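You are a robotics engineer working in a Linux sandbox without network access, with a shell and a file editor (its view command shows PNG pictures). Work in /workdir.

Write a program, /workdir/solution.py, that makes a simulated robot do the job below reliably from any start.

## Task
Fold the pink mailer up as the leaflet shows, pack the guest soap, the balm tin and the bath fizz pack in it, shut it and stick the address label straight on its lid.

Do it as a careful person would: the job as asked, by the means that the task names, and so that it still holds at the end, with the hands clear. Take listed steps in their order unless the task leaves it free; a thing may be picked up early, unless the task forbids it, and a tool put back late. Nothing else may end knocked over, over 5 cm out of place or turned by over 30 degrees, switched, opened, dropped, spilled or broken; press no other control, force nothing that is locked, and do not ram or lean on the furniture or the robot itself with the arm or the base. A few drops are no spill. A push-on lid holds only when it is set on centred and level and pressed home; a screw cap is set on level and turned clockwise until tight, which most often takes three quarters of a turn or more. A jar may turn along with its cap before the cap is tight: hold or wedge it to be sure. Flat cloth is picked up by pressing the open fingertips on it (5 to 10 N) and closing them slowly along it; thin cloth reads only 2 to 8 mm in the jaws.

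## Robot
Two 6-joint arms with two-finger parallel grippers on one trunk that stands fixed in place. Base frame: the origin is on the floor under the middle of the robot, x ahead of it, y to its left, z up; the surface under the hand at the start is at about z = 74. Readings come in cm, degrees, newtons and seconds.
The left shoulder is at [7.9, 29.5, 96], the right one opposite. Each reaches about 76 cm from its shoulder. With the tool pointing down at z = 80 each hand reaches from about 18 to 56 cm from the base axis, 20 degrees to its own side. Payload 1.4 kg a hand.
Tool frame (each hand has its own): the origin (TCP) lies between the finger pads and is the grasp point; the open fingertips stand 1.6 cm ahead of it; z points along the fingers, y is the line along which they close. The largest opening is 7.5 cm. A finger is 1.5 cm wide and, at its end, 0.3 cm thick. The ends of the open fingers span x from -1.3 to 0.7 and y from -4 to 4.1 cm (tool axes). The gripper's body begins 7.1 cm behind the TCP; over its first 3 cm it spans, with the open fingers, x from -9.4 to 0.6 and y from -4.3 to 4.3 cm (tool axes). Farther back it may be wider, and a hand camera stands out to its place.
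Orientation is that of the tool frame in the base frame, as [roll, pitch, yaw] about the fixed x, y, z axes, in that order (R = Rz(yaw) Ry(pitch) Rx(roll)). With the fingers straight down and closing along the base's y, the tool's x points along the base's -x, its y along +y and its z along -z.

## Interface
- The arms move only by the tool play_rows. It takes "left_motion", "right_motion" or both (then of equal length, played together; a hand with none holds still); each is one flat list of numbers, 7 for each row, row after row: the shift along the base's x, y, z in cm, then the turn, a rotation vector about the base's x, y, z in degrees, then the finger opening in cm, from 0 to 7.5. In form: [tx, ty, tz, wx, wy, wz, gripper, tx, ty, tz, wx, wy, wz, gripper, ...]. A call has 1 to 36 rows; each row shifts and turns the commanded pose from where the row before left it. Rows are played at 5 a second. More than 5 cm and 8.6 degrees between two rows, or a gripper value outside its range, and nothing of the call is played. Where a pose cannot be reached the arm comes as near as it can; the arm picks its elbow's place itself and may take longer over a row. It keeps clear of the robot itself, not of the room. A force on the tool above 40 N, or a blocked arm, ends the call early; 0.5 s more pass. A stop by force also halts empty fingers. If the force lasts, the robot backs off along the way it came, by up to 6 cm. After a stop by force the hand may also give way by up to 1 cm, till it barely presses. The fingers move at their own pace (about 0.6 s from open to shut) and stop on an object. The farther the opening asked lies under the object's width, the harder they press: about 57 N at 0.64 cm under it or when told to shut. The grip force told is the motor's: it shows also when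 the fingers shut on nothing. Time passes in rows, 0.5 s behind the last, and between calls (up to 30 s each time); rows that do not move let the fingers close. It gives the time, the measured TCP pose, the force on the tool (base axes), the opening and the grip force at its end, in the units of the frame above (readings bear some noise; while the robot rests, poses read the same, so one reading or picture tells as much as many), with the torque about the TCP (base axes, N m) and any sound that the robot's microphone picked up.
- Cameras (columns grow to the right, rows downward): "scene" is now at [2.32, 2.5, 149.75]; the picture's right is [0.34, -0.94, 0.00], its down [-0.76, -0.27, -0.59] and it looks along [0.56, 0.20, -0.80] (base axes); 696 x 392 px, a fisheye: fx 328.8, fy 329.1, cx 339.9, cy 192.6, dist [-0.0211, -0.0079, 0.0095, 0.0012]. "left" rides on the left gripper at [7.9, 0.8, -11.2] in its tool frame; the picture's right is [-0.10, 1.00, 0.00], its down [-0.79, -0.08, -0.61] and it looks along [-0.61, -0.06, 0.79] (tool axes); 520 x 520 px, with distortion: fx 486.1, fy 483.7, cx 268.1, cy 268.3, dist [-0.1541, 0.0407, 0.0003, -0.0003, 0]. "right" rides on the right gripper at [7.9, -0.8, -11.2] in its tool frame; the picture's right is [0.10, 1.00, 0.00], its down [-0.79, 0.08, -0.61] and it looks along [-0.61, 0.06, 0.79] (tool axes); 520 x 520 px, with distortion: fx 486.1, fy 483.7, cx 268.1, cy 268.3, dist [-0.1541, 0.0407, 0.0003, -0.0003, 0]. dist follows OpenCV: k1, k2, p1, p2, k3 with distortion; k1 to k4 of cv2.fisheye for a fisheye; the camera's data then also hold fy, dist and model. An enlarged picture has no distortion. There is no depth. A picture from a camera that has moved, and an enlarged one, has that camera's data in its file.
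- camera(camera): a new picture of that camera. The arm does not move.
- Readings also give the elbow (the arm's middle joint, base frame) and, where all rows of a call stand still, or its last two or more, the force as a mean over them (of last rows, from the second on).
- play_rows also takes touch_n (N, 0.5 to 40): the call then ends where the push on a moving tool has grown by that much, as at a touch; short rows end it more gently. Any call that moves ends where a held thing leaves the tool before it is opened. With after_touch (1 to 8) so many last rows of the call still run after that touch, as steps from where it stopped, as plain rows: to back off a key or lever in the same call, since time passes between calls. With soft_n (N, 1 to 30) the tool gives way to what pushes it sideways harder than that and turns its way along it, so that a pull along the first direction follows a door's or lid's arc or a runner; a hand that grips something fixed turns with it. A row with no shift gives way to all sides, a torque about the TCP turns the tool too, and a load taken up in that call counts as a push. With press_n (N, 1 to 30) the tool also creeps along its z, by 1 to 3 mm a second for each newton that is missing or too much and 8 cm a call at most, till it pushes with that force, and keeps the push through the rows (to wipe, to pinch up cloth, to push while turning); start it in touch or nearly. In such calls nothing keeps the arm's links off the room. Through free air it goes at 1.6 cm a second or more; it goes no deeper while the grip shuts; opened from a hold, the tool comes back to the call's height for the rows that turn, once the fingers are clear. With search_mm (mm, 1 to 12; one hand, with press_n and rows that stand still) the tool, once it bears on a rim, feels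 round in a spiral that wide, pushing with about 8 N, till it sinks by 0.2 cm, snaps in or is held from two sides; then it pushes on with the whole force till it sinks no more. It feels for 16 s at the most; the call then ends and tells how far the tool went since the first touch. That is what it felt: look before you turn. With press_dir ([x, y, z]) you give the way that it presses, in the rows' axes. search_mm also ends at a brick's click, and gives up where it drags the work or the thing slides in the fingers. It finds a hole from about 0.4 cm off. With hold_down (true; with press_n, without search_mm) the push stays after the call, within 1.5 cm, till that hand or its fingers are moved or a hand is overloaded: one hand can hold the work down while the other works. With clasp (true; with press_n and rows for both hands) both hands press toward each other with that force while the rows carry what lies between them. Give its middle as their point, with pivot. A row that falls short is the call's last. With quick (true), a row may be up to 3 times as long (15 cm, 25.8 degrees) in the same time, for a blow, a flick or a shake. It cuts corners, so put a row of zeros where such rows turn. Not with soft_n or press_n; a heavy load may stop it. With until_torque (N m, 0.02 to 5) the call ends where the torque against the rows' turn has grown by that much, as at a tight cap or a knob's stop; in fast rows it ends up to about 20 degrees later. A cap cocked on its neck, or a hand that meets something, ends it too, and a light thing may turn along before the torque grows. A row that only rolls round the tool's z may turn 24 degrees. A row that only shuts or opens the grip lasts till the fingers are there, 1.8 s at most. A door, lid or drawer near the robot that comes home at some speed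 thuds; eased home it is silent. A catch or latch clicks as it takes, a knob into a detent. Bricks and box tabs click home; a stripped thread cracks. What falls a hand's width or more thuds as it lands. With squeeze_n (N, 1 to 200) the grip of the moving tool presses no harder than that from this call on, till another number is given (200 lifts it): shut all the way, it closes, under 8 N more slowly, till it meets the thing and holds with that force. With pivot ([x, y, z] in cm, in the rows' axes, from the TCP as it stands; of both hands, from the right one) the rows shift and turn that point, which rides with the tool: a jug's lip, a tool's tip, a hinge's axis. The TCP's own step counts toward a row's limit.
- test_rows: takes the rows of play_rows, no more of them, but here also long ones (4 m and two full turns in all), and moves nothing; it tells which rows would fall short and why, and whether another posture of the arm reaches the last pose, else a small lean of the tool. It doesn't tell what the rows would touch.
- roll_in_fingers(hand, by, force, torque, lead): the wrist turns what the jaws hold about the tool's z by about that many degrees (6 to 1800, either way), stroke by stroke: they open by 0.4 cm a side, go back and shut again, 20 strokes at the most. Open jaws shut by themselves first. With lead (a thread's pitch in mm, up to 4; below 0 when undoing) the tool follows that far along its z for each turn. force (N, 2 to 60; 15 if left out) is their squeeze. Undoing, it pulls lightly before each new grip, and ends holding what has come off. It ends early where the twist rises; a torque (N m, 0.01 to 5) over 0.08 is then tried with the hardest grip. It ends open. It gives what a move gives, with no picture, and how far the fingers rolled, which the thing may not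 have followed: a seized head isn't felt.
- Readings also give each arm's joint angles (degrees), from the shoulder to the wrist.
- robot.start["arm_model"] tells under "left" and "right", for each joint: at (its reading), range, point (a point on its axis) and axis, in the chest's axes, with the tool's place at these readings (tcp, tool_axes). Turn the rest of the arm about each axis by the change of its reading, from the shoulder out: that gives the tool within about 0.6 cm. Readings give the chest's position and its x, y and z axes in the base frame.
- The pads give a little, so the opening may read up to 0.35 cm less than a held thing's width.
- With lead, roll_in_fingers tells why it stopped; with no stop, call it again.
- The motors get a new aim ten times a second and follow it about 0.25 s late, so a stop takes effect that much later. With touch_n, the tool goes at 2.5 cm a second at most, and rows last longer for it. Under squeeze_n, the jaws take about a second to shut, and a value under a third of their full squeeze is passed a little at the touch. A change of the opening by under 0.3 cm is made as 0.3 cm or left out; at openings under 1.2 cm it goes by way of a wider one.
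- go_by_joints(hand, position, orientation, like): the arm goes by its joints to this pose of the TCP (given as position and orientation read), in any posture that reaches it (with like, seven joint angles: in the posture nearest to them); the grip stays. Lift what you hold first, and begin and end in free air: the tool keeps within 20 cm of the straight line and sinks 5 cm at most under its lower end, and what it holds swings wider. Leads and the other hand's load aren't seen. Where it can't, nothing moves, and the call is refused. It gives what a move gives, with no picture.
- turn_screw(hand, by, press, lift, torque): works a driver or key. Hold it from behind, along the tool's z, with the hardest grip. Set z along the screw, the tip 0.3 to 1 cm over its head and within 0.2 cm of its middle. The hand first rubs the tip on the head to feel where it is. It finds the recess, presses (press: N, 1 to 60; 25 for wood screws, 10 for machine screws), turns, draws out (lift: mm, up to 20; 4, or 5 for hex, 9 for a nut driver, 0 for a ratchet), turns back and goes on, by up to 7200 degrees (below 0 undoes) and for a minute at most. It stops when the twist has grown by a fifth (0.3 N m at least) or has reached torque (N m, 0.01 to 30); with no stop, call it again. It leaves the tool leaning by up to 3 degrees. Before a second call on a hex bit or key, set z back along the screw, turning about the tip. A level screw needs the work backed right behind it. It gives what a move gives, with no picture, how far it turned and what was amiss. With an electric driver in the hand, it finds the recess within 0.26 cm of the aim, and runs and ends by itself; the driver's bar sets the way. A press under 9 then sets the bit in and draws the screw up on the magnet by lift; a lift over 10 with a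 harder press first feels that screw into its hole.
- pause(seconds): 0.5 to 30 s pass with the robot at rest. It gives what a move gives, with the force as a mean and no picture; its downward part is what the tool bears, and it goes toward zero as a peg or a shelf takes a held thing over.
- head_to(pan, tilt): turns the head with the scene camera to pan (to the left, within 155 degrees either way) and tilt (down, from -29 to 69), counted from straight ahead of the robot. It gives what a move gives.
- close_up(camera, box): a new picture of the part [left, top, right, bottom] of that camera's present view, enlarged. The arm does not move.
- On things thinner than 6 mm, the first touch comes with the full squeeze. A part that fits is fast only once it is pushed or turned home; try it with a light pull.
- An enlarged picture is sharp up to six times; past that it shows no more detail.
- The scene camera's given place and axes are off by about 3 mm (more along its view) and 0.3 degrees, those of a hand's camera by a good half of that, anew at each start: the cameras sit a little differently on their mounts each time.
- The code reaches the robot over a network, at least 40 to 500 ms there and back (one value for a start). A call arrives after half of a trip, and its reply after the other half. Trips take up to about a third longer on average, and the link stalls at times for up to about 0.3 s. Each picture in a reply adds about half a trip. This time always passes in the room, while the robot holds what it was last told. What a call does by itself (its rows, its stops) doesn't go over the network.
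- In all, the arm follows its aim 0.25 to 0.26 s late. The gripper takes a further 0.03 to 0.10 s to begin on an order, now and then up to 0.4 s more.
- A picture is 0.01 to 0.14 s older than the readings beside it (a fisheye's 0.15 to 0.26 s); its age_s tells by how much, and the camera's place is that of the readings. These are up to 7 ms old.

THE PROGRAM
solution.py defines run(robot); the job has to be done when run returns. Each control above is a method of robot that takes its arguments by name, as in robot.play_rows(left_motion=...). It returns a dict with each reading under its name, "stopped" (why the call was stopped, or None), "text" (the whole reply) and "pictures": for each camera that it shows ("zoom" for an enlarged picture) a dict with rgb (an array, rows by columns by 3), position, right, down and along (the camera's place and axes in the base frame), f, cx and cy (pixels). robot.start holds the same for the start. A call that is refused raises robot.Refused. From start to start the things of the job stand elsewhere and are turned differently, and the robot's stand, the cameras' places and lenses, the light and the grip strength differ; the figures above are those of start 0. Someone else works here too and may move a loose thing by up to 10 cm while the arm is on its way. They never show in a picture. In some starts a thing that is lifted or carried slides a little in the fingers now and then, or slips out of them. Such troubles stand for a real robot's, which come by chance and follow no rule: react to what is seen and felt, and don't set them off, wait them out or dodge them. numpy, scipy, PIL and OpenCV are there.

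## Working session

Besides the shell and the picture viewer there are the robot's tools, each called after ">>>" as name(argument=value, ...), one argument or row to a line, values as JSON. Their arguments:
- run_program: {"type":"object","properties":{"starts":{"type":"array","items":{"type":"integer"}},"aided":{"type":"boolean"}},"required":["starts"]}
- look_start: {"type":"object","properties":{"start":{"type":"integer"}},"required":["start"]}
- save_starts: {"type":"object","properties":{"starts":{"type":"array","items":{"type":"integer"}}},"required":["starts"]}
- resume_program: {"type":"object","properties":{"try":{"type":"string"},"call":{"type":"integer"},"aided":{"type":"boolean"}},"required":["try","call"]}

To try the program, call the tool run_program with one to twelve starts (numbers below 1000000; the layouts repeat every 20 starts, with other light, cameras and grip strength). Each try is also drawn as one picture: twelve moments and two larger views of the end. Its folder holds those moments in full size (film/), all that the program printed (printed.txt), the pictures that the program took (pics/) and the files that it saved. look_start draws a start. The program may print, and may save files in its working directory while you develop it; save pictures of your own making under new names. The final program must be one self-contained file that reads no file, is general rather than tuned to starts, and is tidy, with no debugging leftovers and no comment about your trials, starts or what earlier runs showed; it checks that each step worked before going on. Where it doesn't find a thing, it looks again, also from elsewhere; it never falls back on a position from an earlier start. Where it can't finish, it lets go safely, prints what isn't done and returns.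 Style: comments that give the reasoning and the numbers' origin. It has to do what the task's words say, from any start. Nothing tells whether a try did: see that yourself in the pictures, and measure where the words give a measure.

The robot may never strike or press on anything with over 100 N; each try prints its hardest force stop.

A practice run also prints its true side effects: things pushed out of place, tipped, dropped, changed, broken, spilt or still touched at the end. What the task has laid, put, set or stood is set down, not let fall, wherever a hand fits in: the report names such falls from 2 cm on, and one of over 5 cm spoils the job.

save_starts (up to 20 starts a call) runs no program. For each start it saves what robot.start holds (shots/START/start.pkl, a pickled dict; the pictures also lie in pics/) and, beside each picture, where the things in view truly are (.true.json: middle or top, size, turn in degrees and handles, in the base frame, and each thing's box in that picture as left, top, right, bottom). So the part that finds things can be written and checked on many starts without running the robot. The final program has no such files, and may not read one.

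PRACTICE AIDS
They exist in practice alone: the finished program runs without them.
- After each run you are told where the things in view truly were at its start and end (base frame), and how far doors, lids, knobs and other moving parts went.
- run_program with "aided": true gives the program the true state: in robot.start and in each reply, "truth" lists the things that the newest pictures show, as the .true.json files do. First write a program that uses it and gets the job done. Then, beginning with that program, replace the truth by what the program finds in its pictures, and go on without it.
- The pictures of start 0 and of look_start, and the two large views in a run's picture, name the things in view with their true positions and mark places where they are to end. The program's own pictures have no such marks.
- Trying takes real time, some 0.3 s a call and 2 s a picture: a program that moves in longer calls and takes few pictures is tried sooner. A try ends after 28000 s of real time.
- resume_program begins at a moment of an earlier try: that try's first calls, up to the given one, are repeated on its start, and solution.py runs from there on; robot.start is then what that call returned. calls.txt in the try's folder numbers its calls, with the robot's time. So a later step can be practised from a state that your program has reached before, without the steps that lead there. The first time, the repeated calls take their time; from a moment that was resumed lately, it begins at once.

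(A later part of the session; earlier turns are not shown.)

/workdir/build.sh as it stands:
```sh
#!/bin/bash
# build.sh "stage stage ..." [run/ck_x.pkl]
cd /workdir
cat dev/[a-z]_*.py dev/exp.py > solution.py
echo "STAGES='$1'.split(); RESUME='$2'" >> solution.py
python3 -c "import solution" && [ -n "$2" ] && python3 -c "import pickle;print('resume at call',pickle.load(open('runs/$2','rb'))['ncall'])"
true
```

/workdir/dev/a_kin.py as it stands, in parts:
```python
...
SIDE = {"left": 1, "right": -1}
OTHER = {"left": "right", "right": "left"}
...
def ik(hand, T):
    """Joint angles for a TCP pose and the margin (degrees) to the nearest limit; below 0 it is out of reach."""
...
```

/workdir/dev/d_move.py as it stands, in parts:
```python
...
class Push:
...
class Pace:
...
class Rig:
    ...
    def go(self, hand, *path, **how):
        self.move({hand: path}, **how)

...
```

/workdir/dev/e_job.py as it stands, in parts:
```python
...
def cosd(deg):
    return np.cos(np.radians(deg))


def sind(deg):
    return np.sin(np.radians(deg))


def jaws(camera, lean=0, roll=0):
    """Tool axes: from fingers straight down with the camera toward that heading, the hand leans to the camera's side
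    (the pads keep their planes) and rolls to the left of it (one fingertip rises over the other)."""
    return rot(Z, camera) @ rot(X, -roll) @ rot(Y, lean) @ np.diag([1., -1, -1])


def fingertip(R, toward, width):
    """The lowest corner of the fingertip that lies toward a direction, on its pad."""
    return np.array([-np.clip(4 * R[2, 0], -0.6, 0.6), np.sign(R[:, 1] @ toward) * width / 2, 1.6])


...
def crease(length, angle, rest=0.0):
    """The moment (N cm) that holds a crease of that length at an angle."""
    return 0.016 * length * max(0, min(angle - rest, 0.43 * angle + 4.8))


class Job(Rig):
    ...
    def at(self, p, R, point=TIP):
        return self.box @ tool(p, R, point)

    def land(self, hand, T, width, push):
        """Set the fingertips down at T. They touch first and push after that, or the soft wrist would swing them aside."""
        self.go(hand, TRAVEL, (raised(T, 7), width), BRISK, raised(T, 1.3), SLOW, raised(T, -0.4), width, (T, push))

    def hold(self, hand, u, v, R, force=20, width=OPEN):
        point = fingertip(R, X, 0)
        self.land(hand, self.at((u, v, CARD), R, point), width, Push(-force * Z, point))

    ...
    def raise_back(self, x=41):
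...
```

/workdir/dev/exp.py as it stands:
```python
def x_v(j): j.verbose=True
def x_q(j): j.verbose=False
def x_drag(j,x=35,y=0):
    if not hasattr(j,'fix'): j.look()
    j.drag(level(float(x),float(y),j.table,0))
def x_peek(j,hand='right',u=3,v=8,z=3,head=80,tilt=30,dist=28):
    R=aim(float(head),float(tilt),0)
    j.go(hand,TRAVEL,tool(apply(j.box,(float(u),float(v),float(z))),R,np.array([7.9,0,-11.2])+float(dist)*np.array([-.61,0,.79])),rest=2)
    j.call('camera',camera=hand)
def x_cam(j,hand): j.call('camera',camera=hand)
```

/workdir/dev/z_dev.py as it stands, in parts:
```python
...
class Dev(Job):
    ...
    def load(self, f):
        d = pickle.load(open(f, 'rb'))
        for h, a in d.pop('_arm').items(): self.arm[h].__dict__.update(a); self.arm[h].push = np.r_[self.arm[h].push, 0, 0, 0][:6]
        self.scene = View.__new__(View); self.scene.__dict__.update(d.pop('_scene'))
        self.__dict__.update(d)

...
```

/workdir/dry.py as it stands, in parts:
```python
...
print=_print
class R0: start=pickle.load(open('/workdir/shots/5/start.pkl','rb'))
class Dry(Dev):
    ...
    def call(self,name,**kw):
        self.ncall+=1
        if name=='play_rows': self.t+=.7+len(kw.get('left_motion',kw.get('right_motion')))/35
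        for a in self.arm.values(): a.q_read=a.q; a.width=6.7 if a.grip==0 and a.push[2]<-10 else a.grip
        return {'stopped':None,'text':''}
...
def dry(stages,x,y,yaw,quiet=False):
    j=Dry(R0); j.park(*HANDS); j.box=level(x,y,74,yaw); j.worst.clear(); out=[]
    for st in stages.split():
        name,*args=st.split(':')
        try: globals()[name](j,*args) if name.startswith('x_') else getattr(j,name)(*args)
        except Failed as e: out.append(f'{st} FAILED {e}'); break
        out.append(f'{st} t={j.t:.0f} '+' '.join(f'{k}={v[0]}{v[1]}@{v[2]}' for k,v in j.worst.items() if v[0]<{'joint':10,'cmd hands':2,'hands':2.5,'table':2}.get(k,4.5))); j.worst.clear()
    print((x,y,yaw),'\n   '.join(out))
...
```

View /workdir/pics/m.png

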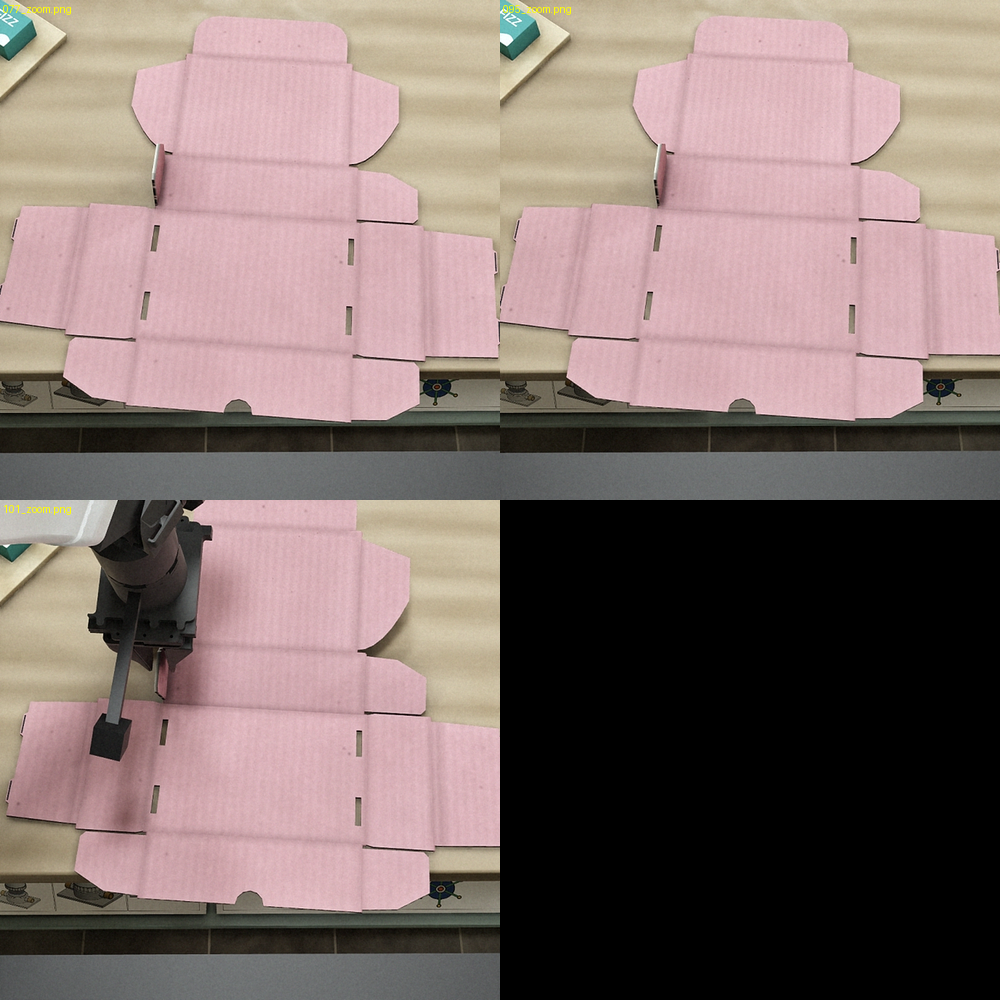

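```bash
cd /workdir && grep -n "def " dev/old_exp.txt; grep -n -A22 "def pinch_up" dev/old_exp.txt | head -80; cat dev/c_see.py
```

```text
1:def hold(j,hand,u,v,R,f=12):
6:def arc(j,hand,hinge,out,length,roll,w=7.5,tilt=7,over=1.3,top=60,force=0,follow=0):
26:def x_hold(j): hold(j,'left',3,6,aim(-90,35,90))
27:def x_front(j): arc(j,'right',(-5.65,-6,0),-X,5.4,90,force=3,top=48)
28:def x_side(j): arc(j,'right',(0,-12,0),-Y,8,-90,top=60,force=1,follow=.25)
29:def x_back(j): arc(j,'right',(5.65,-10.8,0),X,5.05,-90,top=48,force=2)
30:def x_hold0(j): hold(j,'left',0,5,aim(-90,35,0))
31:def x_front0(j): arc(j,'right',(-5.65,-4,0),-X,5.4,90,force=3,top=48)
32:def pinch_up(j,hand,hinge,out,length,roll,top=40,S=8,N=15):
55:def x_front(j): pinch_up(j,'right',(-5.65,-6,0),-X,5.4,90,top=30)
56:def x_side(j): pinch_up(j,'right',(0,-14.5,0),-Y,5.5,-90,top=50)
57:def x_back(j): pinch_up(j,'right',(5.65,-10.8,0),X,5.05,-90)
58:def x_front(j): pinch_up(j,'right',(-5.65,-6,0),-X,5.4,90,top=40,S=6,N=22)
59:def x_side(j): pinch_up(j,'right',(0,-14.5,0),-Y,5.5,-90,top=50,S=5,N=22)
60:def x_back(j): pinch_up(j,'right',(5.65,-10.8,0),X,5.05,-90,S=6,N=22)
62:def x_front(j): pinch_up(j,'right',(-5.65,-6,0),-X,5.4,90,top=40,S=14,N=22)
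63:def x_side(j): pinch_up(j,'right',(0,-14.5,0),-Y,5.5,-90,top=50,S=14,N=22)
64:def x_lside(j): j.park('right'); pinch_up(j,'left',(0,14.5,0),Y,5.5,90,top=50,S=7,N=15); j.park('left')
65:def x_back(j): pinch_up(j,'right',(5.65,-10.4,0),X,5.05,-90,S=14,N=22)
66:def x_ear(j):
75:def x_first(j): j.first=j.truth['pink mailer']['centre'] if j.truth else None
76:def x_re(j): j.box=j.box@level(-.2,1,0,-1)
77:def x_hold(j): hold(j,'left',2.5,5,aim(-90,35,90))
78:def x_fs(j):
99:def x_cat(j):
108:def x_cat(j):
117:def x_hold(j): hold(j,'left',2.5,6.5,aim(-90,42,90))
118:def x_fs(j):
139:    def pinch_up(self, hand, hinge, out, length, camera, lean, top=45):
142:        def T(z, roll, width):
169:    def lift_ear(self):
173:    def on_ear(self, wall, ear, lean, out=0.0):
178:    def take_ear(self):
187:    def raise_back(self, x=41):
32:def pinch_up(j,hand,hinge,out,length,roll,top=40,S=8,N=15):
33-    B=j.box; hinge=np.array(hinge,float); out=np.array(out,float)
34-    head=np.degrees(np.arctan2(-out[1],-out[0]))
35-    sy=np.sign(aim(head,0,roll)[:,1]@out); P=lambda w:np.array([0,-sy*w/2,1.6])
36-    T=lambda d,z,t,w:B@tool(hinge+d*out+z*Z,aim(head,t,roll),P(w))
37-    d=length+.8-7.5; j.point=P(-6.7)
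38-    j.verbose=False
39-    j.go(hand,7.5,T(d,7,2,7.5),speed=20,swing=True,squeeze_n=200)
40-    j.go(hand,T(d,1.3,2,7.5))
41-    j.verbose=True
42-    j.go(hand,T(d,.1,2,7.5),Push(-12*Z,P(4)),speed=3)
43-    j.go(hand,0,rest=3,squeeze_n=8)
44-    j.go(hand,Push(-N*Z,P(6.5)),squeeze_n=S)
45-    path=[]
46-    for a in range(10,top+1,10):
47-        c=length*np.cos(np.radians(a))-d,length*np.sin(np.radians(a))-.26
48-        w=np.hypot(*c); t=-np.degrees(np.arctan2(c[1],c[0]))
49-        path.append(T(d,.1,t,w))
50-    j.go(hand,*path,speed=5)
51-    j.snap()
52-    j.go(hand,7.5,Push(),T(d,3.5,t*.7,w),speed=5,squeeze_n=200)
53-    j.go(hand,T(d,8,2,w),speed=10)
54-    j.snap()
--
139:    def pinch_up(self, hand, hinge, out, length, camera, lean, top=45):
140-        arm, across, R = self.arm[hand], np.cross(out, Z), jaws(camera, lean)
141-
142-        def T(z, roll, width):
143-            turned = rot(across, roll) @ R
144-            return self.at(pivot + z * Z, turned, fingertip(turned, -out, width))
145-
146-        pivot = np.array(hinge) + (length + 0.4 - OPEN) * out
147-        for _ in range(4):
148-            self.land(hand, T(CARD, -2, OPEN), OPEN, Push(-12 * Z, fingertip(R, -out, 3)))
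149-            self.go(hand, 0, squeeze_n=8)
150-            span = arm.width
151-            if span > 6.2:
152-                pivot, path = pivot + (OPEN - span) / 2 * out, []
153-                for angle in np.linspace(0, top, 1 + top // 10)[1:]:
154-                    chord = length * cosd(angle) + span - length, length * sind(angle) - CARD
155-                    width, roll = np.hypot(*chord), np.degrees(np.arctan2(*chord[::-1]))
156-                    if ik(hand, T(CARD, roll, width))[1] > 0:
157-                        path.append((T(CARD, roll, width), Push(-22 * Z, fingertip(R, -out, width))))
158-                self.go(hand, Pace(5), Push(-22 * Z, fingertip(R, -out, 4)), *path, squeeze_n=17, rest=0)
159-                held = arm.width > 4
160-                self.go(hand, (OPEN, Push()), STEADY, T(3.5, 0.7 * roll, width), BRISK, T(8, 0, width), squeeze_n=200)
161-                if held:


def pinkness(rgb):
    return (rgb[..., 0] + rgb[..., 2] - 2 * rgb[..., 1]) / (rgb.sum(-1) + 30)


def flat_mask(scale, size, turn=0.0):
    """The flat blank seen from above: rows run along x, columns along y, the base's middle in the centre."""
    mask = np.zeros((size, size), np.uint8)
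    for panel in PANELS.values():
        pts = np.array(panel[3]) @ rot(Z, turn)[:2, :2].T
        cv2.fillPoly(mask, [np.round(16 * (pts[:, ::-1] * scale + size // 2)).astype(np.int32)], 1, shift=4)
    return mask


def flat_outline():
    scale, size = 40, 2400
    mask = flat_mask(scale, size)
    c = max(cv2.findContours(mask, cv2.RETR_EXTERNAL, cv2.CHAIN_APPROX_NONE)[0], key=len)[:, 0, ::-1].astype(float)
    t = np.roll(c, -5, 0) - np.roll(c, 5, 0)
    n = (np.c_[t[:, 1], -t[:, 0]] / (np.linalg.norm(t, axis=1)[:, None] + 1e-9))[::12]
    c = c[::12]
    free = mask[tuple((c + 0.6 * scale * n).astype(int).T)] == 0
    return np.c_[(c[free] - size // 2) / scale, np.full(free.sum(), CARD)], np.c_[n[free], np.zeros(free.sum())]


OUTLINE, OUTWARD = flat_outline()


def nudge(x):
    return pose(from_rotvec(x[3:6]), x[:3])


def level(x, y, z, yaw):
    return pose(rot(Z, yaw), (x, y, z))


def yaw_of(T):
    return np.degrees(np.arctan2(T[1, 0], T[0, 0]))


def search_blank(view, table):
    scale, size = 2, 121
    x, y = np.meshgrid(np.arange(-20, 100, 1 / scale), np.arange(-70, 70, 1 / scale), indexing="ij")
    rgb = cv2.GaussianBlur(view.sample(view.project(np.stack([x, y, np.full_like(x, table)], -1))), (0, 0), 0.8)
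    p = pinkness(rgb)
    lit = rgb.mean(-1) > 90
    wood = np.percentile(p[lit & (x > 20) & (x < 65) & (abs(y) < 45)], 35)
    seen = ((p > wood + 0.05) & lit).astype(np.float32) - ((p < wood + 0.03) & lit)
    best = (-1,)
    for yaw in range(-180, 180, 3):
        mask = flat_mask(scale, size, yaw)
        template = 1.5 * mask.astype(np.float32) - 0.5 * cv2.dilate(mask, np.ones((9, 9))).astype(np.float32)
        _, score, _, (col, row) = cv2.minMaxLoc(cv2.matchTemplate(seen, template, cv2.TM_CCORR))
        at = row + size // 2, col + size // 2
        best = max(best, (score / abs(template).sum(), x[at], y[at], table, yaw))
    return level(*best[1:]) if best[0] > 0.35 else None


class Sighting:
    """The flat blank's outline matched in one picture; blank is its pose in the camera's frame."""

    def __init__(self, view, blank, reaches):
        self.view, self.blank = view, blank
        rgb = view.rgb
        pink = cv2.GaussianBlur(rgb[..., 0] + rgb[..., 2] - 2 * rgb[..., 1], (0, 0), 1.2)
        box = np.ones((9, 9))
        dark = (rgb.mean(-1) < 0.5 * np.percentile(rgb.mean(-1), 80)).astype(np.uint8)
        hidden = cv2.dilate(cv2.morphologyEx(dark, cv2.MORPH_OPEN, box), box).astype(np.float32)
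        x = np.zeros(6)
        for reach in reaches:
            p, along, out = (view.pixels(apply(self.blank, OUTLINE + 0.05 * d)) for d in (0, np.cross(Z, OUTWARD), OUTWARD))
            n = (along - p)[:, ::-1] * (-1, 1)
            n *= (np.sign(((out - p) * n).sum(1)) / (np.linalg.norm(n, axis=1) + 1e-9))[:, None]
            steps = np.linspace(-reach, reach, max(41, 2 * reach + 1))
            line = p[:, None] + steps[:, None] * n[:, None]
            if reach > 5:
                edge = -np.gradient(view.sample(line, pink), steps, axis=1)
            else:
                slope = np.gradient(view.sample(line), steps, axis=1)
                edge = np.linalg.norm(slope, axis=-1) * (slope[..., 2] < 0)
            clear = view.inside(line, 4) & (view.sample(line, hidden) < 0.1)
            edge *= clear
            k = edge.argmax(1)
            visible = clear[:, len(steps) // 2]
            ok = (edge.max(1) > 3) & view.inside(p) & (k > 0) & (k < len(steps) - 1)
            self.points, self.normals, self.found = OUTLINE[ok], n[ok], line[ok, k[ok]]
            fit = least_squares(lambda x: np.r_[self.misfit(blank @ nudge(x)), x / (2, 2, 2, 4, 4, 4)], x, loss="cauchy", f_scale=reach / 6)
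            x, self.blank = fit.x, blank @ nudge(fit.x)
        hits = (abs(self.misfit(self.blank)) < 1.5).sum()
        self.good = hits > 70 and hits > 0.7 * visible.sum()
        self.information = fit.jac.T @ fit.jac

    def misfit(self, blank):
        return ((self.view.pixels(apply(blank, self.points)) - self.found) * self.normals).sum(1)
```

```bash
cd /workdir && cat >> dev/exp.py <<'EOF'
def x_fl(j,hand='right'):
    s, other = SIDE[hand], OTHER[hand]
    hinge,out,length,span,R = np.array((8.0, s * 8.48, 0)), s * Y, 5.32, 4.85, jaws(180, 4, -8 * s)
    j.hold(other, 1.5, -7 * s, jaws(-90 * s, 38), 14, 0)
    self=j
    point, width, toward = fingertip(R, out, 4), 4, -self.box[:3, :3] @ out
    def T(off, z): return self.at(hinge + off * out + z * Z, R, point)
    def push(angle):
        across = crease(span, angle) / length
        along = 2 + 2 * across
        return Push((along * cosd(angle) + across * sind(angle)) * toward + (across * cosd(angle) - along * sind(angle)) * Z, point)
    def cam(): j.call('close_up',camera=hand,box=[60,100,460,400])
    self.land(hand, T(length - 0.3, 0), width + 2.2, Push(-6 * Z, point)); cam()
    self.go(hand, (width, Push(2 * toward - 5 * Z, point)), width, squeeze_n=8); cam()
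    self.go(hand, Pace(4), push(5),rest=0); cam()
    self.go(hand, Pace(4), *((T(length * cosd(a), (length - 0.15) * sind(a)), push(a)) for a in range(10, 21, 10)), rest=0); cam()
EOF
./build.sh "x_fl" 042_start11/ck_fold_back_ear_left.pkl
```

```text
resume at call 54
```

>>> resume_program(
  try="042_start11",
  call=54,
  aided=true,
)

```text
start 11: the program ran to its end; ended at 148 s after 9 calls; force stops 0; side effects: gift box is still touched; picture: runs/044_start11/film.png
truly, at the start (base frame, cm): pink mailer middle [33.3, 1.5, 74.1], turned -95.0 degrees; guest soap middle [45.3, 34.4, 75.9], turned -127.0 degrees; pink mailer inside top [33.7, 1.5, 74.3], turned -95.0 degrees; balm tin middle [51.6, 29.7, 75.8], turned -127.0 degrees; bath fizz pack middle [57.8, 25.0, 76.0], turned -127.0 degrees; address label middle [50.7, -42.9, 81.5], turned -78.0 degrees; pink mailer right outer wall middle [32.3, -9.9, 74.1], turned to -0.0 degrees (shut 90.0, open 0.0); pink mailer right wall top middle [32.1, -12.9, 74.1], turned to 0.0 degrees (shut 90.0, open 0.0); pink mailer right inner wall middle [31.8, -15.8, 74.1], turned to 0.0 degrees (shut 90.0, open 0.0); pink mailer right front ear middle [24.2, -8.7, 74.1], turned to -0.0 degrees (shut 90.0, open 0.0); pink mailer right back ear middle [40.5, -10.1, 74.1], turned to 0.0 degrees (shut 90.0, open 0.0); pink mailer front wall middle [25.1, 2.3, 74.1], turned to -0.0 degrees (shut 90.0, open 0.0); pink mailer back wall middle [41.6, 0.8, 74.1], turned to -0.0 degrees (shut 90.0, open 0.0); pink mailer right lid wing middle [49.0, -9.5, 74.1], turned to 0.0 degrees (shut 90.0, open 0.0); pink mailer lid middle [49.7, 0.1, 74.1], turned to -0.0 degrees (shut 90.0, open 0.0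); pink mailer left outer wall middle [34.3, 13.0, 74.1], turned to -0.0 degrees (shut 90.0, open 0.0)
truly, at the end (base frame, cm): pink mailer middle [32.7, 0.7, 74.1], turned -94.0 degrees; guest soap middle [45.3, 34.4, 75.9], turned -127.0 degrees; pink mailer inside top [33.1, 0.6, 74.3], turned -94.0 degrees; bath fizz pack middle [57.8, 25.0, 76.0], turned -127.0 degrees; pink mailer right back ear middle [40.1, -10.9, 74.2], turned to 0.0 degrees (shut 90.0, open 0.0); pink mailer left outer wall middle [33.5, 12.1, 74.2], turned to 0.0 degrees (shut 90.0, open 0.0); pink mailer left wall top middle [33.8, 15.1, 74.2], turned to -0.0 degrees (shut 90.0, open 0.0); pink mailer right outer wall middle [31.9, -10.8, 74.2], turned to 0.0 degrees (shut 90.0, open 0.0); pink mailer right lid wing middle [48.5, -10.1, 74.2], turned to 0.0 degrees (shut 90.0, open 0.0); pink mailer right wall top middle [31.7, -13.8, 74.2], turned to -0.0 degrees (shut 90.0, open 0.0); pink mailer left inner wall middle [34.0, 18.0, 74.2], turned to -0.0 degrees (shut 90.0, open 0.0); pink mailer left front ear middle [25.4, 12.2, 74.2], turned to 0.0 degrees (shut 90.0, open 0.0); pink mailer back wall middle [41.0, 0.1, 74.2], turned to 0.0 degrees (shut 90.0, open 0.0); pink mailer right inner wall middle [31.5, -16.7, 74.2], turned to -0.0 degrees (shut 90.0, open 0.0); pink mailer front wall middle [24.5, 1.2, 74.2], turned to 0.0 degrees (shut 90.0, open 0.0); pink mailer lid middle [49.1, -0.5, 74.2], turned to -0.0 degrees (shut 90.0, open 0.0)
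truly, parts that move: pink mailer right outer wall turns from 90 (shut) to 0 (open) degrees: -0 at the start, -0 to -0 on the way, 0 at the end; pink mailer right wall top turns from 90 (shut) to 0 (open) degrees: 0 at the start, 0 to 0 on the way, -0 at the end; pink mailer right inner wall turns from 90 (shut) to 0 (open) degrees: 0 at the start, 0 to 0 on the way, -0 at the end; pink mailer right front ear turns from 90 (shut) to 0 (open) degrees: -0 at the start, -0 to -0 on the way, 0 at the end; pink mailer right back ear turns from 90 (shut) to 0 (open) degrees: 0 at the start, 0 to 0.5 on the way, 0 at the end; pink mailer front wall turns from 90 (shut) to 0 (open) degrees: -0 at the start, -0 to -0 on the way, 0 at the end; pink mailer back wall turns from 90 (shut) to 0 (open) degrees: -0 at the start, -0 to -0 on the way, 0 at the end; pink mailer right lid wing turns from 90 (shut) to 0 (open) degrees: 0 at the start, 0 to 0 on the way, 0 at the end
```

```bash
cd /workdir && ./L 4 2 500 60
```

```text
runs/044_start11
55 l[1. 7.2 0.1] e[-0.5 0.2 -0.2] f[ 1. -0.9 -14.8] w0.0/42 box[ 0.6 -0.4 0.1] 0/0 LBe=92
56 r[ 7.9 -13.4 0.2] e[-0.1 0.1 0.2] f[ 0.4 0.1 -7. ] w6.2/0 box[ 0.6 -0.4 0.1] 0/0 LBe=92
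58 r[ 8. -13.5 0.2] e[-0. -0. 0.2] f[ 0.5 2.2 -5.2] w4.2/1 box[ 0.6 -0.3 0.1] 1/0 LBe~92
60 r[ 8. -13.5 0.2] e[-0. -0. 0.2] f[ 0.4 2.4 -0.7] w4.2/1 box[ 0.6 -0.3 0.1] 1/0 LBe~92
62 r[ 8.1 -12.8 1.7] e[ 0.1 0.7 -0.1] f[ 0.1 1.1 -0.4] w4.1/0 box[ 0.6 -0.3 0.1] 1/0 LBe~92
== x_fl done: call 63 t 147.7
```

View /workdir/pics/m.png

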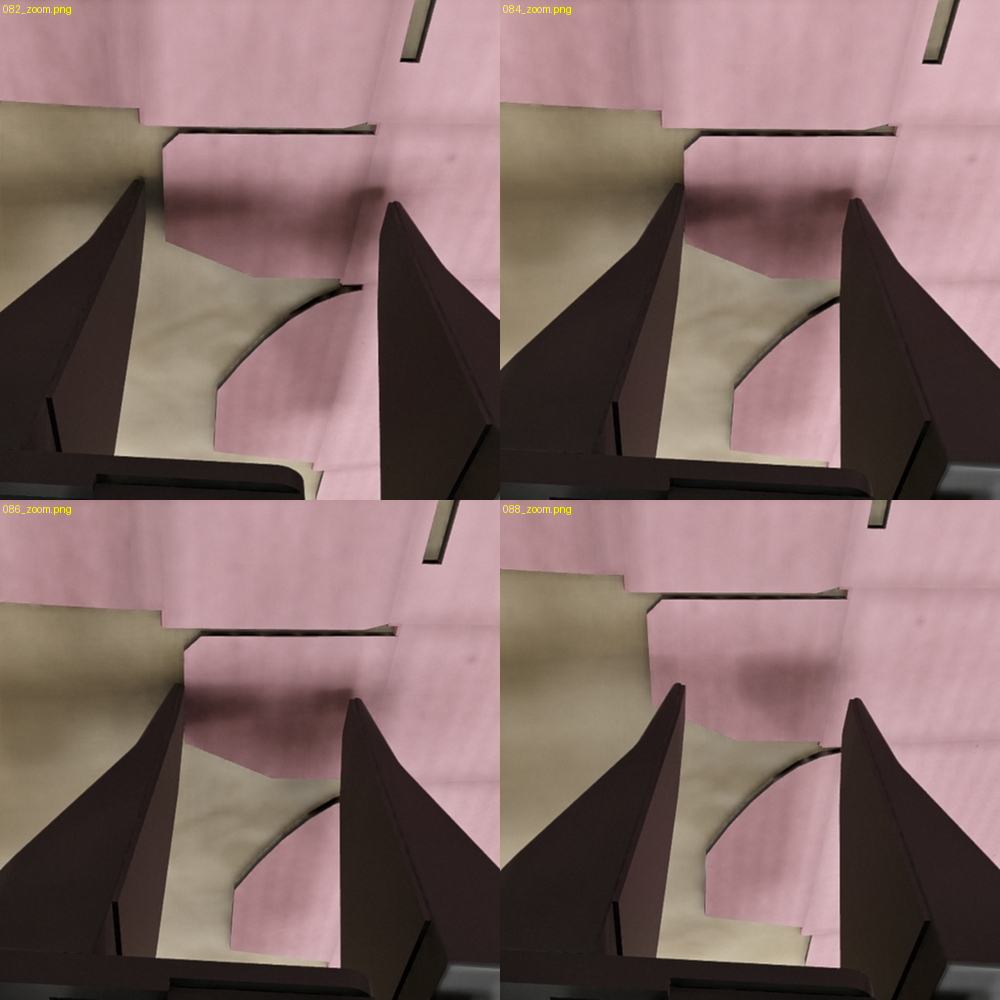

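```bash
cd /workdir && cat dev/lib.py | head -20; tail -4 runs/043_start11/calls.txt | cut -c1-300; cat > /tmp/t.py <<'EOF'
exec(open('/workdir/dry.py').read().split("if __name__")[0])
j=Dry(R0); j.load('/workdir/runs/043_start11/ck_fold_back_ear_right.pkl')
old=j.dev_check
def dc(aims):
    print(j.ncall+1, j.arm['left'].q.round(1), ik('left',aims['left'][1])[0].round(1))
j.dev_check=dc
j.raise_back()
print(R0.start['arm_model']['left'] if 0 else [ (k, v['range']) for k,v in R0.start['arm_model']['left'].items() if isinstance(v,dict) and 'range' in v] or R0.start['arm_model']['left'])
EOF
python3 /tmp/t.py | awk '{if($1!=p)print l; l=$0; p=$1} END{print l}' | cut -c1-900
```

```text
import glob
exec(''.join(open(f).read() for f in sorted(glob.glob('/workdir/dev/[a-y]_*.py'))))
import pickle,sys,json,time
from PIL import Image
np.set_printoptions(precision=2,suppress=True,linewidth=200)
def load_view(f):
    J=json.load(open(f[:-4]+'.json')); J['rgb']=np.array(Image.open(f).convert('RGB')); return View(J)
def grid(ims,cols,out='/workdir/pics/m.png'):
    ims=[np.clip(i,0,255).astype('u1') for i in ims]
    while len(ims)%cols: ims.append(0*ims[0])
    Image.fromarray(np.vstack([np.hstack(ims[i:i+cols]) for i in range(0,len(ims),cols)])).save(out)
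70 176.7 s play_rows
71 179.5 s play_rows
72 180.9 s play_rows
73 181.0 s close_up

69 [-27.4  58.4  65.3  67.3  -4.7 -22.9] [-28.2  59.2  64.2  66.   -6.1 -21. ]
70 [-35.5  31.7 130.5 -27.7  23.6 -21.5] [-37.4  32.5 131.6 -31.6  24.7 -19.5]
71 [-31.4  36.2 101.5  30.4   6.1 -26.7] [-32.2  37.  100.4  28.9   4.7 -27. ]
72 [-26.7  60.4  60.3  70.4  -4.6 -22.3] [-27.6  61.2  59.1  69.1  -6.  -20.3]
73 [-36.3  32.2 132.4 -29.8  24.1 -22.1] [-38.2  32.9 133.5 -33.7  25.3 -20.2]
74 [-27.7  49.4  77.7  51.3   0.7 -23.7] [-28.5  50.2  76.6  49.9  -0.7 -21.7]
75 [-25.7  64.4  51.1  74.7  -4.  -21.4] [-26.6  65.2  50.   73.3  -5.4 -19.5]
76 [-35.   30.7 127.2 -16.5  20.5 -23.7] [-36.9  28.4 128.3 -20.4  21.7 -21.8]
(np.float64(-49.86529990390942), array([ 8.07, 12.29]))
77 [-29.4  30.9 135.3 -30.9   6.7  -6.7] [-30.5  36.5 139.5 -17.8   4.7  -5.3]
{'at': [-41.26, 23.44, 0.0, 81.63, 73.83, 90.33, -40.54], 'range': [[-148.0, 173.0], [-88.0, 118.0], [0.0, 0.0], [2.0, 175.0], [-88.0, 88.0], [2.0, 178.0], [-118.0, 118.0]], 'point': [[6.0, 30.0, -4.09], [7.51, 31.32, 0.0], [7.51, 31.32, 0.0], [15.4, 38.24, 24.22], [34.35, 54.88, 23.64], [37.43, 57.58, 16.32], [34.5, 55.03, 12.71]], 'axis': [[0.0, 0.0, -1.0], [-0.6595, 0.7517, 0.0], [0.0, 0.0, 0.0], [-0.6595, 0.7517, 0.0], [-0.6595, 0.7517, 0.0], [0.7515, 0.6594, 0.019], [-0.0105, -0.0169, 0.9998]], 'slides': [False, False, False, False, False, False, False], 'tcp': [30.23, 55.2, -0.43], 'tool_axes': [[-0.9999, -0.0127, -0.0107], [-0.0129, 0.9998, 0.0168], [0.0105, 0.0169, -0.9998]]}
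```

```bash
cd /workdir && cat > /tmp/t.py <<'EOF'
exec(open('/workdir/dry.py').read().split("if __name__")[0])
j=Dry(R0); j.load('/workdir/runs/043_start11/ck_fold_back_ear_right.pkl')
oc=j.call
def c(name,**kw):
    if j.ncall+1 in(71,72): print(j.ncall+1,np.array(kw['left_motion']).reshape(-1,7))
    return oc(name,**kw)
j.call=c
j.raise_back()
EOF
python3 /tmp/t.py | head -40; grep -h "out of reach" runs/*/log.txt | cut -c1-230 | sort | uniq -c
```

```text
71 [[-0.    0.   -0.3  -0.   -0.    0.    0.  ]
 [ 1.14 -1.11  2.65 -4.4   2.6   0.54  0.  ]
 [-0.34 -0.    0.14  0.36  3.66 -0.16  0.  ]
 [-0.34  0.    0.14  0.36  3.65 -0.15  0.  ]
 [-0.52  0.13 -0.45  0.82  4.31 -0.14  0.  ]
 [-0.86  0.35 -1.42  1.56  5.44 -0.09  0.  ]
 [-0.6  -0.01  0.09  0.42  4.58 -0.07  0.  ]
 [-0.6  -0.    0.07  0.42  4.58 -0.07  0.  ]
 [-0.6  -0.    0.06  0.41  4.58 -0.07  0.  ]
 [-0.6  -0.    0.05  0.41  4.58 -0.07  0.  ]
 [ 0.    0.    0.    0.    0.    0.    0.  ]]
72 [[ 0.    0.    0.    0.    0.    0.    1.6 ]
 [ 0.19  0.18  0.02  0.85  4.09 -2.23  1.6 ]
 [ 0.16  0.01  0.01  0.39  4.21 -0.06  1.6 ]
 [ 0.16  0.02  0.    0.38  4.21 -0.06  1.6 ]
 [ 0.15  0.02 -0.01  0.38  4.21 -0.05  1.6 ]
 [ 0.15  0.02 -0.02  0.38  4.21 -0.05  1.6 ]
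 [ 0.14  0.02 -0.02  0.38  4.21 -0.05  1.6 ]
 [ 0.   -0.    0.   -0.   -0.   -0.    0.  ]
 [ 0.    0.    0.    0.    0.    0.    0.  ]
 [ 0.    0.    0.    0.    0.    0.    0.  ]]
(np.float64(-49.86529990390942), array([ 8.07, 12.29]))
      1    !! 237 ["right hand out of reach, approached as far as the arm can: row 4 (row 4: the arm would meet the robot's body; short by 0.7 cm and 0.0 degrees)"]
      1    !! 238 ["right hand out of reach, approached as far as the arm can: row 1 (row 1: the arm would meet the robot's body; short by 0.4 cm and 0.0 degrees)"]
      1    !! 239 ["right hand out of reach, approached as far as the arm can: row 1 (row 1: the arm would meet the robot's body; short by 1.8 cm and 3.0 degrees)"]
      1    !! 259 ["right hand out of reach, approached as far as the arm can: row 5 (row 5: the arm would meet the robot's body; short by 0.8 cm and 0.0 degrees)"]
      1    !! 35 ["right hand out of reach, approached as far as the arm can: row 12 (row 12: the arm would meet the robot's body; short by 1.6 cm and 3.0 degrees)"]
      1    !! 36 ["right hand out of reach, approached as far as the arm can: row 1 (row 1: the arm would meet the robot's body; short by 0.9 cm and 0.0 degrees)"]
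      1    !! 37 ["right hand out of reach, approached as far as the arm can: row 3 (row 3: the arm would meet the robot's body; short by 0.5 cm and 0.0 degrees)"]
      1    !! 38 ["right hand out of reach, approached as far as the arm can: row 1 (row 1: the arm would meet the robot's body; short by 0.9 cm and 3.0 degrees)"]
      1    !! 39 ["right hand out of reach, approached as far as the arm can: row 1 (row 1: the arm would meet the robot's body; short by 0.7 cm and 2.0 degrees)"]
      1    !! 40 ["right hand out of reach, approached as far as the arm can: row 2 (row 2: the arm would meet the robot's body; short by 1.1 cm and 3.0 degrees)"]
      1    !! 43 ["right hand out of reach, approached as far as the arm can: row 3 (row 3: the arm would meet the robot's body; short by 0.3 cm and 1.0 degrees)"]
      1    !! 45 ["right hand out of reach, approached as far as the arm can: row 4 (row 4: the arm would meet the robot's body; short by 1.0 cm and 3.0 degrees)"]
      1    !! 47 ["right hand out of reach, approached as far as the arm can: row 10 (row 10: the arm would meet the robot's body; short by 0.7 cm and 1.0 degrees)"]
      1    !! 58 ["right hand out of reach, approached as far as the arm can: row 5 (row 5: the arm would meet the robot's body; short by 1.6 cm and 2.0 degrees)"]
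      1    !! 61 ['right hand out of reach, approached as far as the arm can: row 1 (row 1: the arm would meet the other arm; short by 1.1 cm and 2.0 degrees)']
      1    !! 66 ["right hand out of reach, approached as far as the arm can: row 5 (row 5: the arm would meet the robot's body; short by 0.4 cm and 0.0 degrees)"]
      1    !! 72 ["left hand out of reach, approached as far as the arm can: row 1 (row 1: the arm can't take that pose from this posture; short by 0.0 cm and 3.0 degrees)"]
```

```bash
cd /workdir && cat > solution.py <<'EOF'
import numpy as np
def P(*a):
    with open('log.txt','a') as f: print(*a,file=f)
def show(r):
    P([l for l in r['text'].split('\n') if not l.startswith(('right','chest','head','left_elbow','left_wrist','left_grip'))])
def run(robot):
    show(robot.start)
    show(robot.test_rows(left_motion=[0,0,0,0,0,0,1.6]))
    show(robot.play_rows(left_motion=[0,0,0,0,0,0,1.6]))
    show(robot.play_rows(left_motion=[0,0,0,0,0,0,1.6]))
    r=robot.play_rows(left_motion=[0,0,0,0,0,0,2.6]); show(r)
    r=robot.go_by_joints(hand='left',position=list(np.add(r['left_position'],[0,0,1.0])),orientation=r['left_orientation'],like=r['left_joint angles']); show(r)
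    show(robot.play_rows(left_motion=[0,0,1,0,0,0,2.6]))
EOF
```

```text
(no output)
```

>>> resume_program(
  try="043_start11",
  call=71,
)

```text
start 11: the program ran to its end; ended at 184 s after 6 calls; force stops 0; side effects: none; picture: runs/045_start11/film.png
truly, at the start (base frame, cm): pink mailer middle [33.3, 1.5, 74.1], turned -95.0 degrees; guest soap middle [45.3, 34.4, 75.9], turned -127.0 degrees; pink mailer inside top [33.7, 1.5, 74.3], turned -95.0 degrees; balm tin middle [51.6, 29.7, 75.8], turned -127.0 degrees; bath fizz pack middle [57.8, 25.0, 76.0], turned -127.0 degrees; address label middle [50.7, -42.9, 81.5], turned -78.0 degrees; pink mailer right outer wall middle [32.3, -9.9, 74.1], turned to -0.0 degrees (shut 90.0, open 0.0); pink mailer right wall top middle [32.1, -12.9, 74.1], turned to 0.0 degrees (shut 90.0, open 0.0); pink mailer right inner wall middle [31.8, -15.8, 74.1], turned to 0.0 degrees (shut 90.0, open 0.0); pink mailer right front ear middle [24.2, -8.7, 74.1], turned to -0.0 degrees (shut 90.0, open 0.0); pink mailer right back ear middle [40.5, -10.1, 74.1], turned to 0.0 degrees (shut 90.0, open 0.0); pink mailer front wall middle [25.1, 2.3, 74.1], turned to -0.0 degrees (shut 90.0, open 0.0); pink mailer back wall middle [41.6, 0.8, 74.1], turned to -0.0 degrees (shut 90.0, open 0.0); pink mailer right lid wing middle [49.0, -9.5, 74.1], turned to 0.0 degrees (shut 90.0, open 0.0); pink mailer lid middle [49.7, 0.1, 74.1], turned to -0.0 degrees (shut 90.0, open 0.0); pink mailer left outer wall middle [34.3, 13.0, 74.1], turned to -0.0 degrees (shut 90.0, open 0.0)
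truly, at the end (base frame, cm): pink mailer middle [33.4, 0.2, 74.2], turned -94.0 degrees; guest soap middle [45.3, 34.4, 75.9], turned -127.0 degrees; pink mailer inside top [33.8, 0.2, 74.3], turned -94.0 degrees; balm tin middle [51.6, 29.7, 75.8], turned -127.0 degrees; address label middle [50.7, -42.9, 81.5], turned -78.0 degrees; pink mailer left back ear middle [41.2, 8.2, 77.3], turned to 89.1 degrees (shut 90.0, open 0.0); pink mailer left outer wall middle [34.2, 11.7, 74.2], turned to 0.1 degrees (shut 90.0, open 0.0); pink mailer left wall top middle [34.4, 14.6, 74.2], turned to 0.0 degrees (shut 90.0, open 0.0); pink mailer back wall middle [41.6, -0.4, 75.0], turned to 18.9 degrees (shut 90.0, open 0.0); pink mailer left inner wall middle [34.6, 17.6, 74.2], turned to 0.0 degrees (shut 90.0, open 0.0); pink mailer lid middle [49.3, -0.9, 77.6], turned to -0.4 degrees (shut 90.0, open 0.0); pink mailer left front ear middle [26.0, 11.7, 74.2], turned to 0.0 degrees (shut 90.0, open 0.0); pink mailer front wall middle [25.2, 0.7, 74.2], turned to 0.0 degrees (shut 90.0, open 0.0); pink mailer tuck flap middle [56.6, -1.4, 80.1], turned to 0.0 degrees (shut 90.0, open 0.0); pink mailer right back ear middle [40.7, -11.3, 75.0], turned to 0.0 degrees (shut 90.0, open 0.0); pink mailer right lid wing middle [48.7, -10.5, 77.7], turned to 0.1 degrees (shut 90.0, open 0.0)
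truly, parts that move: pink mailer right outer wall turns from 90 (shut) to 0 (open) degrees: -0 at the start, -0 to -0 on the way, 0 at the end; pink mailer right wall top turns from 90 (shut) to 0 (open) degrees: 0 at the start, 0 to 0 on the way, -0 at the end; pink mailer right inner wall turns from 90 (shut) to 0 (open) degrees: 0 at the start, 0 to 0 on the way, -0 at the end; pink mailer right front ear turns from 90 (shut) to 0 (open) degrees: -0 at the start, -0 to -0 on the way, 0 at the end; pink mailer right back ear turns from 90 (shut) to 0 (open) degrees: 0 at the start, 0 to 0.6 on the way, 0 at the end; pink mailer front wall turns from 90 (shut) to 0 (open) degrees: -0 at the start, -0 to -0 on the way, 0 at the end; pink mailer back wall turns from 90 (shut) to 0 (open) degrees: -0 at the start, -0.2 to 49.7 on the way, 18.9 at the end; pink mailer right lid wing turns from 90 (shut) to 0 (open) degrees: 0 at the start, 0 to 0.1 on the way, 0.1 at the end
```

```bash
cd /workdir && cat runs/045*/log.txt
```

```text
['time: 179.5', 'left_position: [41.01, 7.49, 79.63]', 'left_orientation: [-177.8, 17.6, 174.9]', 'left_width: 0.22', 'left_joint angles: [32.5, 35.3, 0.0, 101.2, 26.7, 96.0, 26.1]', "left joints allow a turn about the tool's z of: [150.0, -90.0]"]
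['every row is in reach']
['time: 180.9', 'left_position: [41.0, 7.47, 79.69]', 'left_orientation: [-178.0, 17.6, 174.7]', 'left_mean force: [-0.29, -0.04, 0.08]', 'left_width: 1.58', 'left_joint angles: [32.6, 35.2, 0.0, 101.2, 26.9, 96.2, 26.1]', "left hand out of reach, approached as far as the arm can: row 1 (row 1: the arm can't take that pose from this posture; short by 0.0 cm and 3.0 degrees)", "left joints allow a turn about the tool's z of: [150.0, -90.0]"]
['time: 181.7', 'left_position: [41.0, 7.47, 79.69]', 'left_orientation: [-178.0, 17.6, 174.7]', 'left_mean force: [-0.19, -0.15, 0.7]', 'left_width: 1.58', 'left_joint angles: [32.6, 35.2, 0.0, 101.2, 26.9, 96.2, 26.1]', "left joints allow a turn about the tool's z of: [150.0, -90.0]"]
['time: 182.6', 'left_position: [40.99, 7.46, 79.69]', 'left_orientation: [-178.0, 17.7, 174.7]', 'left_mean force: [0.06, 0.01, 0.45]', 'left_width: 2.59', 'left_joint angles: [32.6, 35.2, 0.0, 101.2, 26.9, 96.2, 26.1]', "left joints allow a turn about the tool's z of: [150.0, -90.0]"]
['time: 183.4', 'left_position: [40.77, 7.57, 79.76]', 'left_orientation: [-178.2, 17.2, 174.6]', 'left_width: 2.59', 'left_joint angles: [32.7, 35.1, 0.0, 101.1, 27.6, 96.2, 26.1]']
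['time: 184.2', 'left_position: [40.29, 7.87, 79.79]', 'left_orientation: [-178.9, 15.9, 174.4]', 'left_width: 2.59', 'left_joint angles: [32.7, 35.1, 0.0, 100.9, 29.3, 96.2, 26.1]', "left joints allow a turn about the tool's z of: [150.0, -90.0]"]
```

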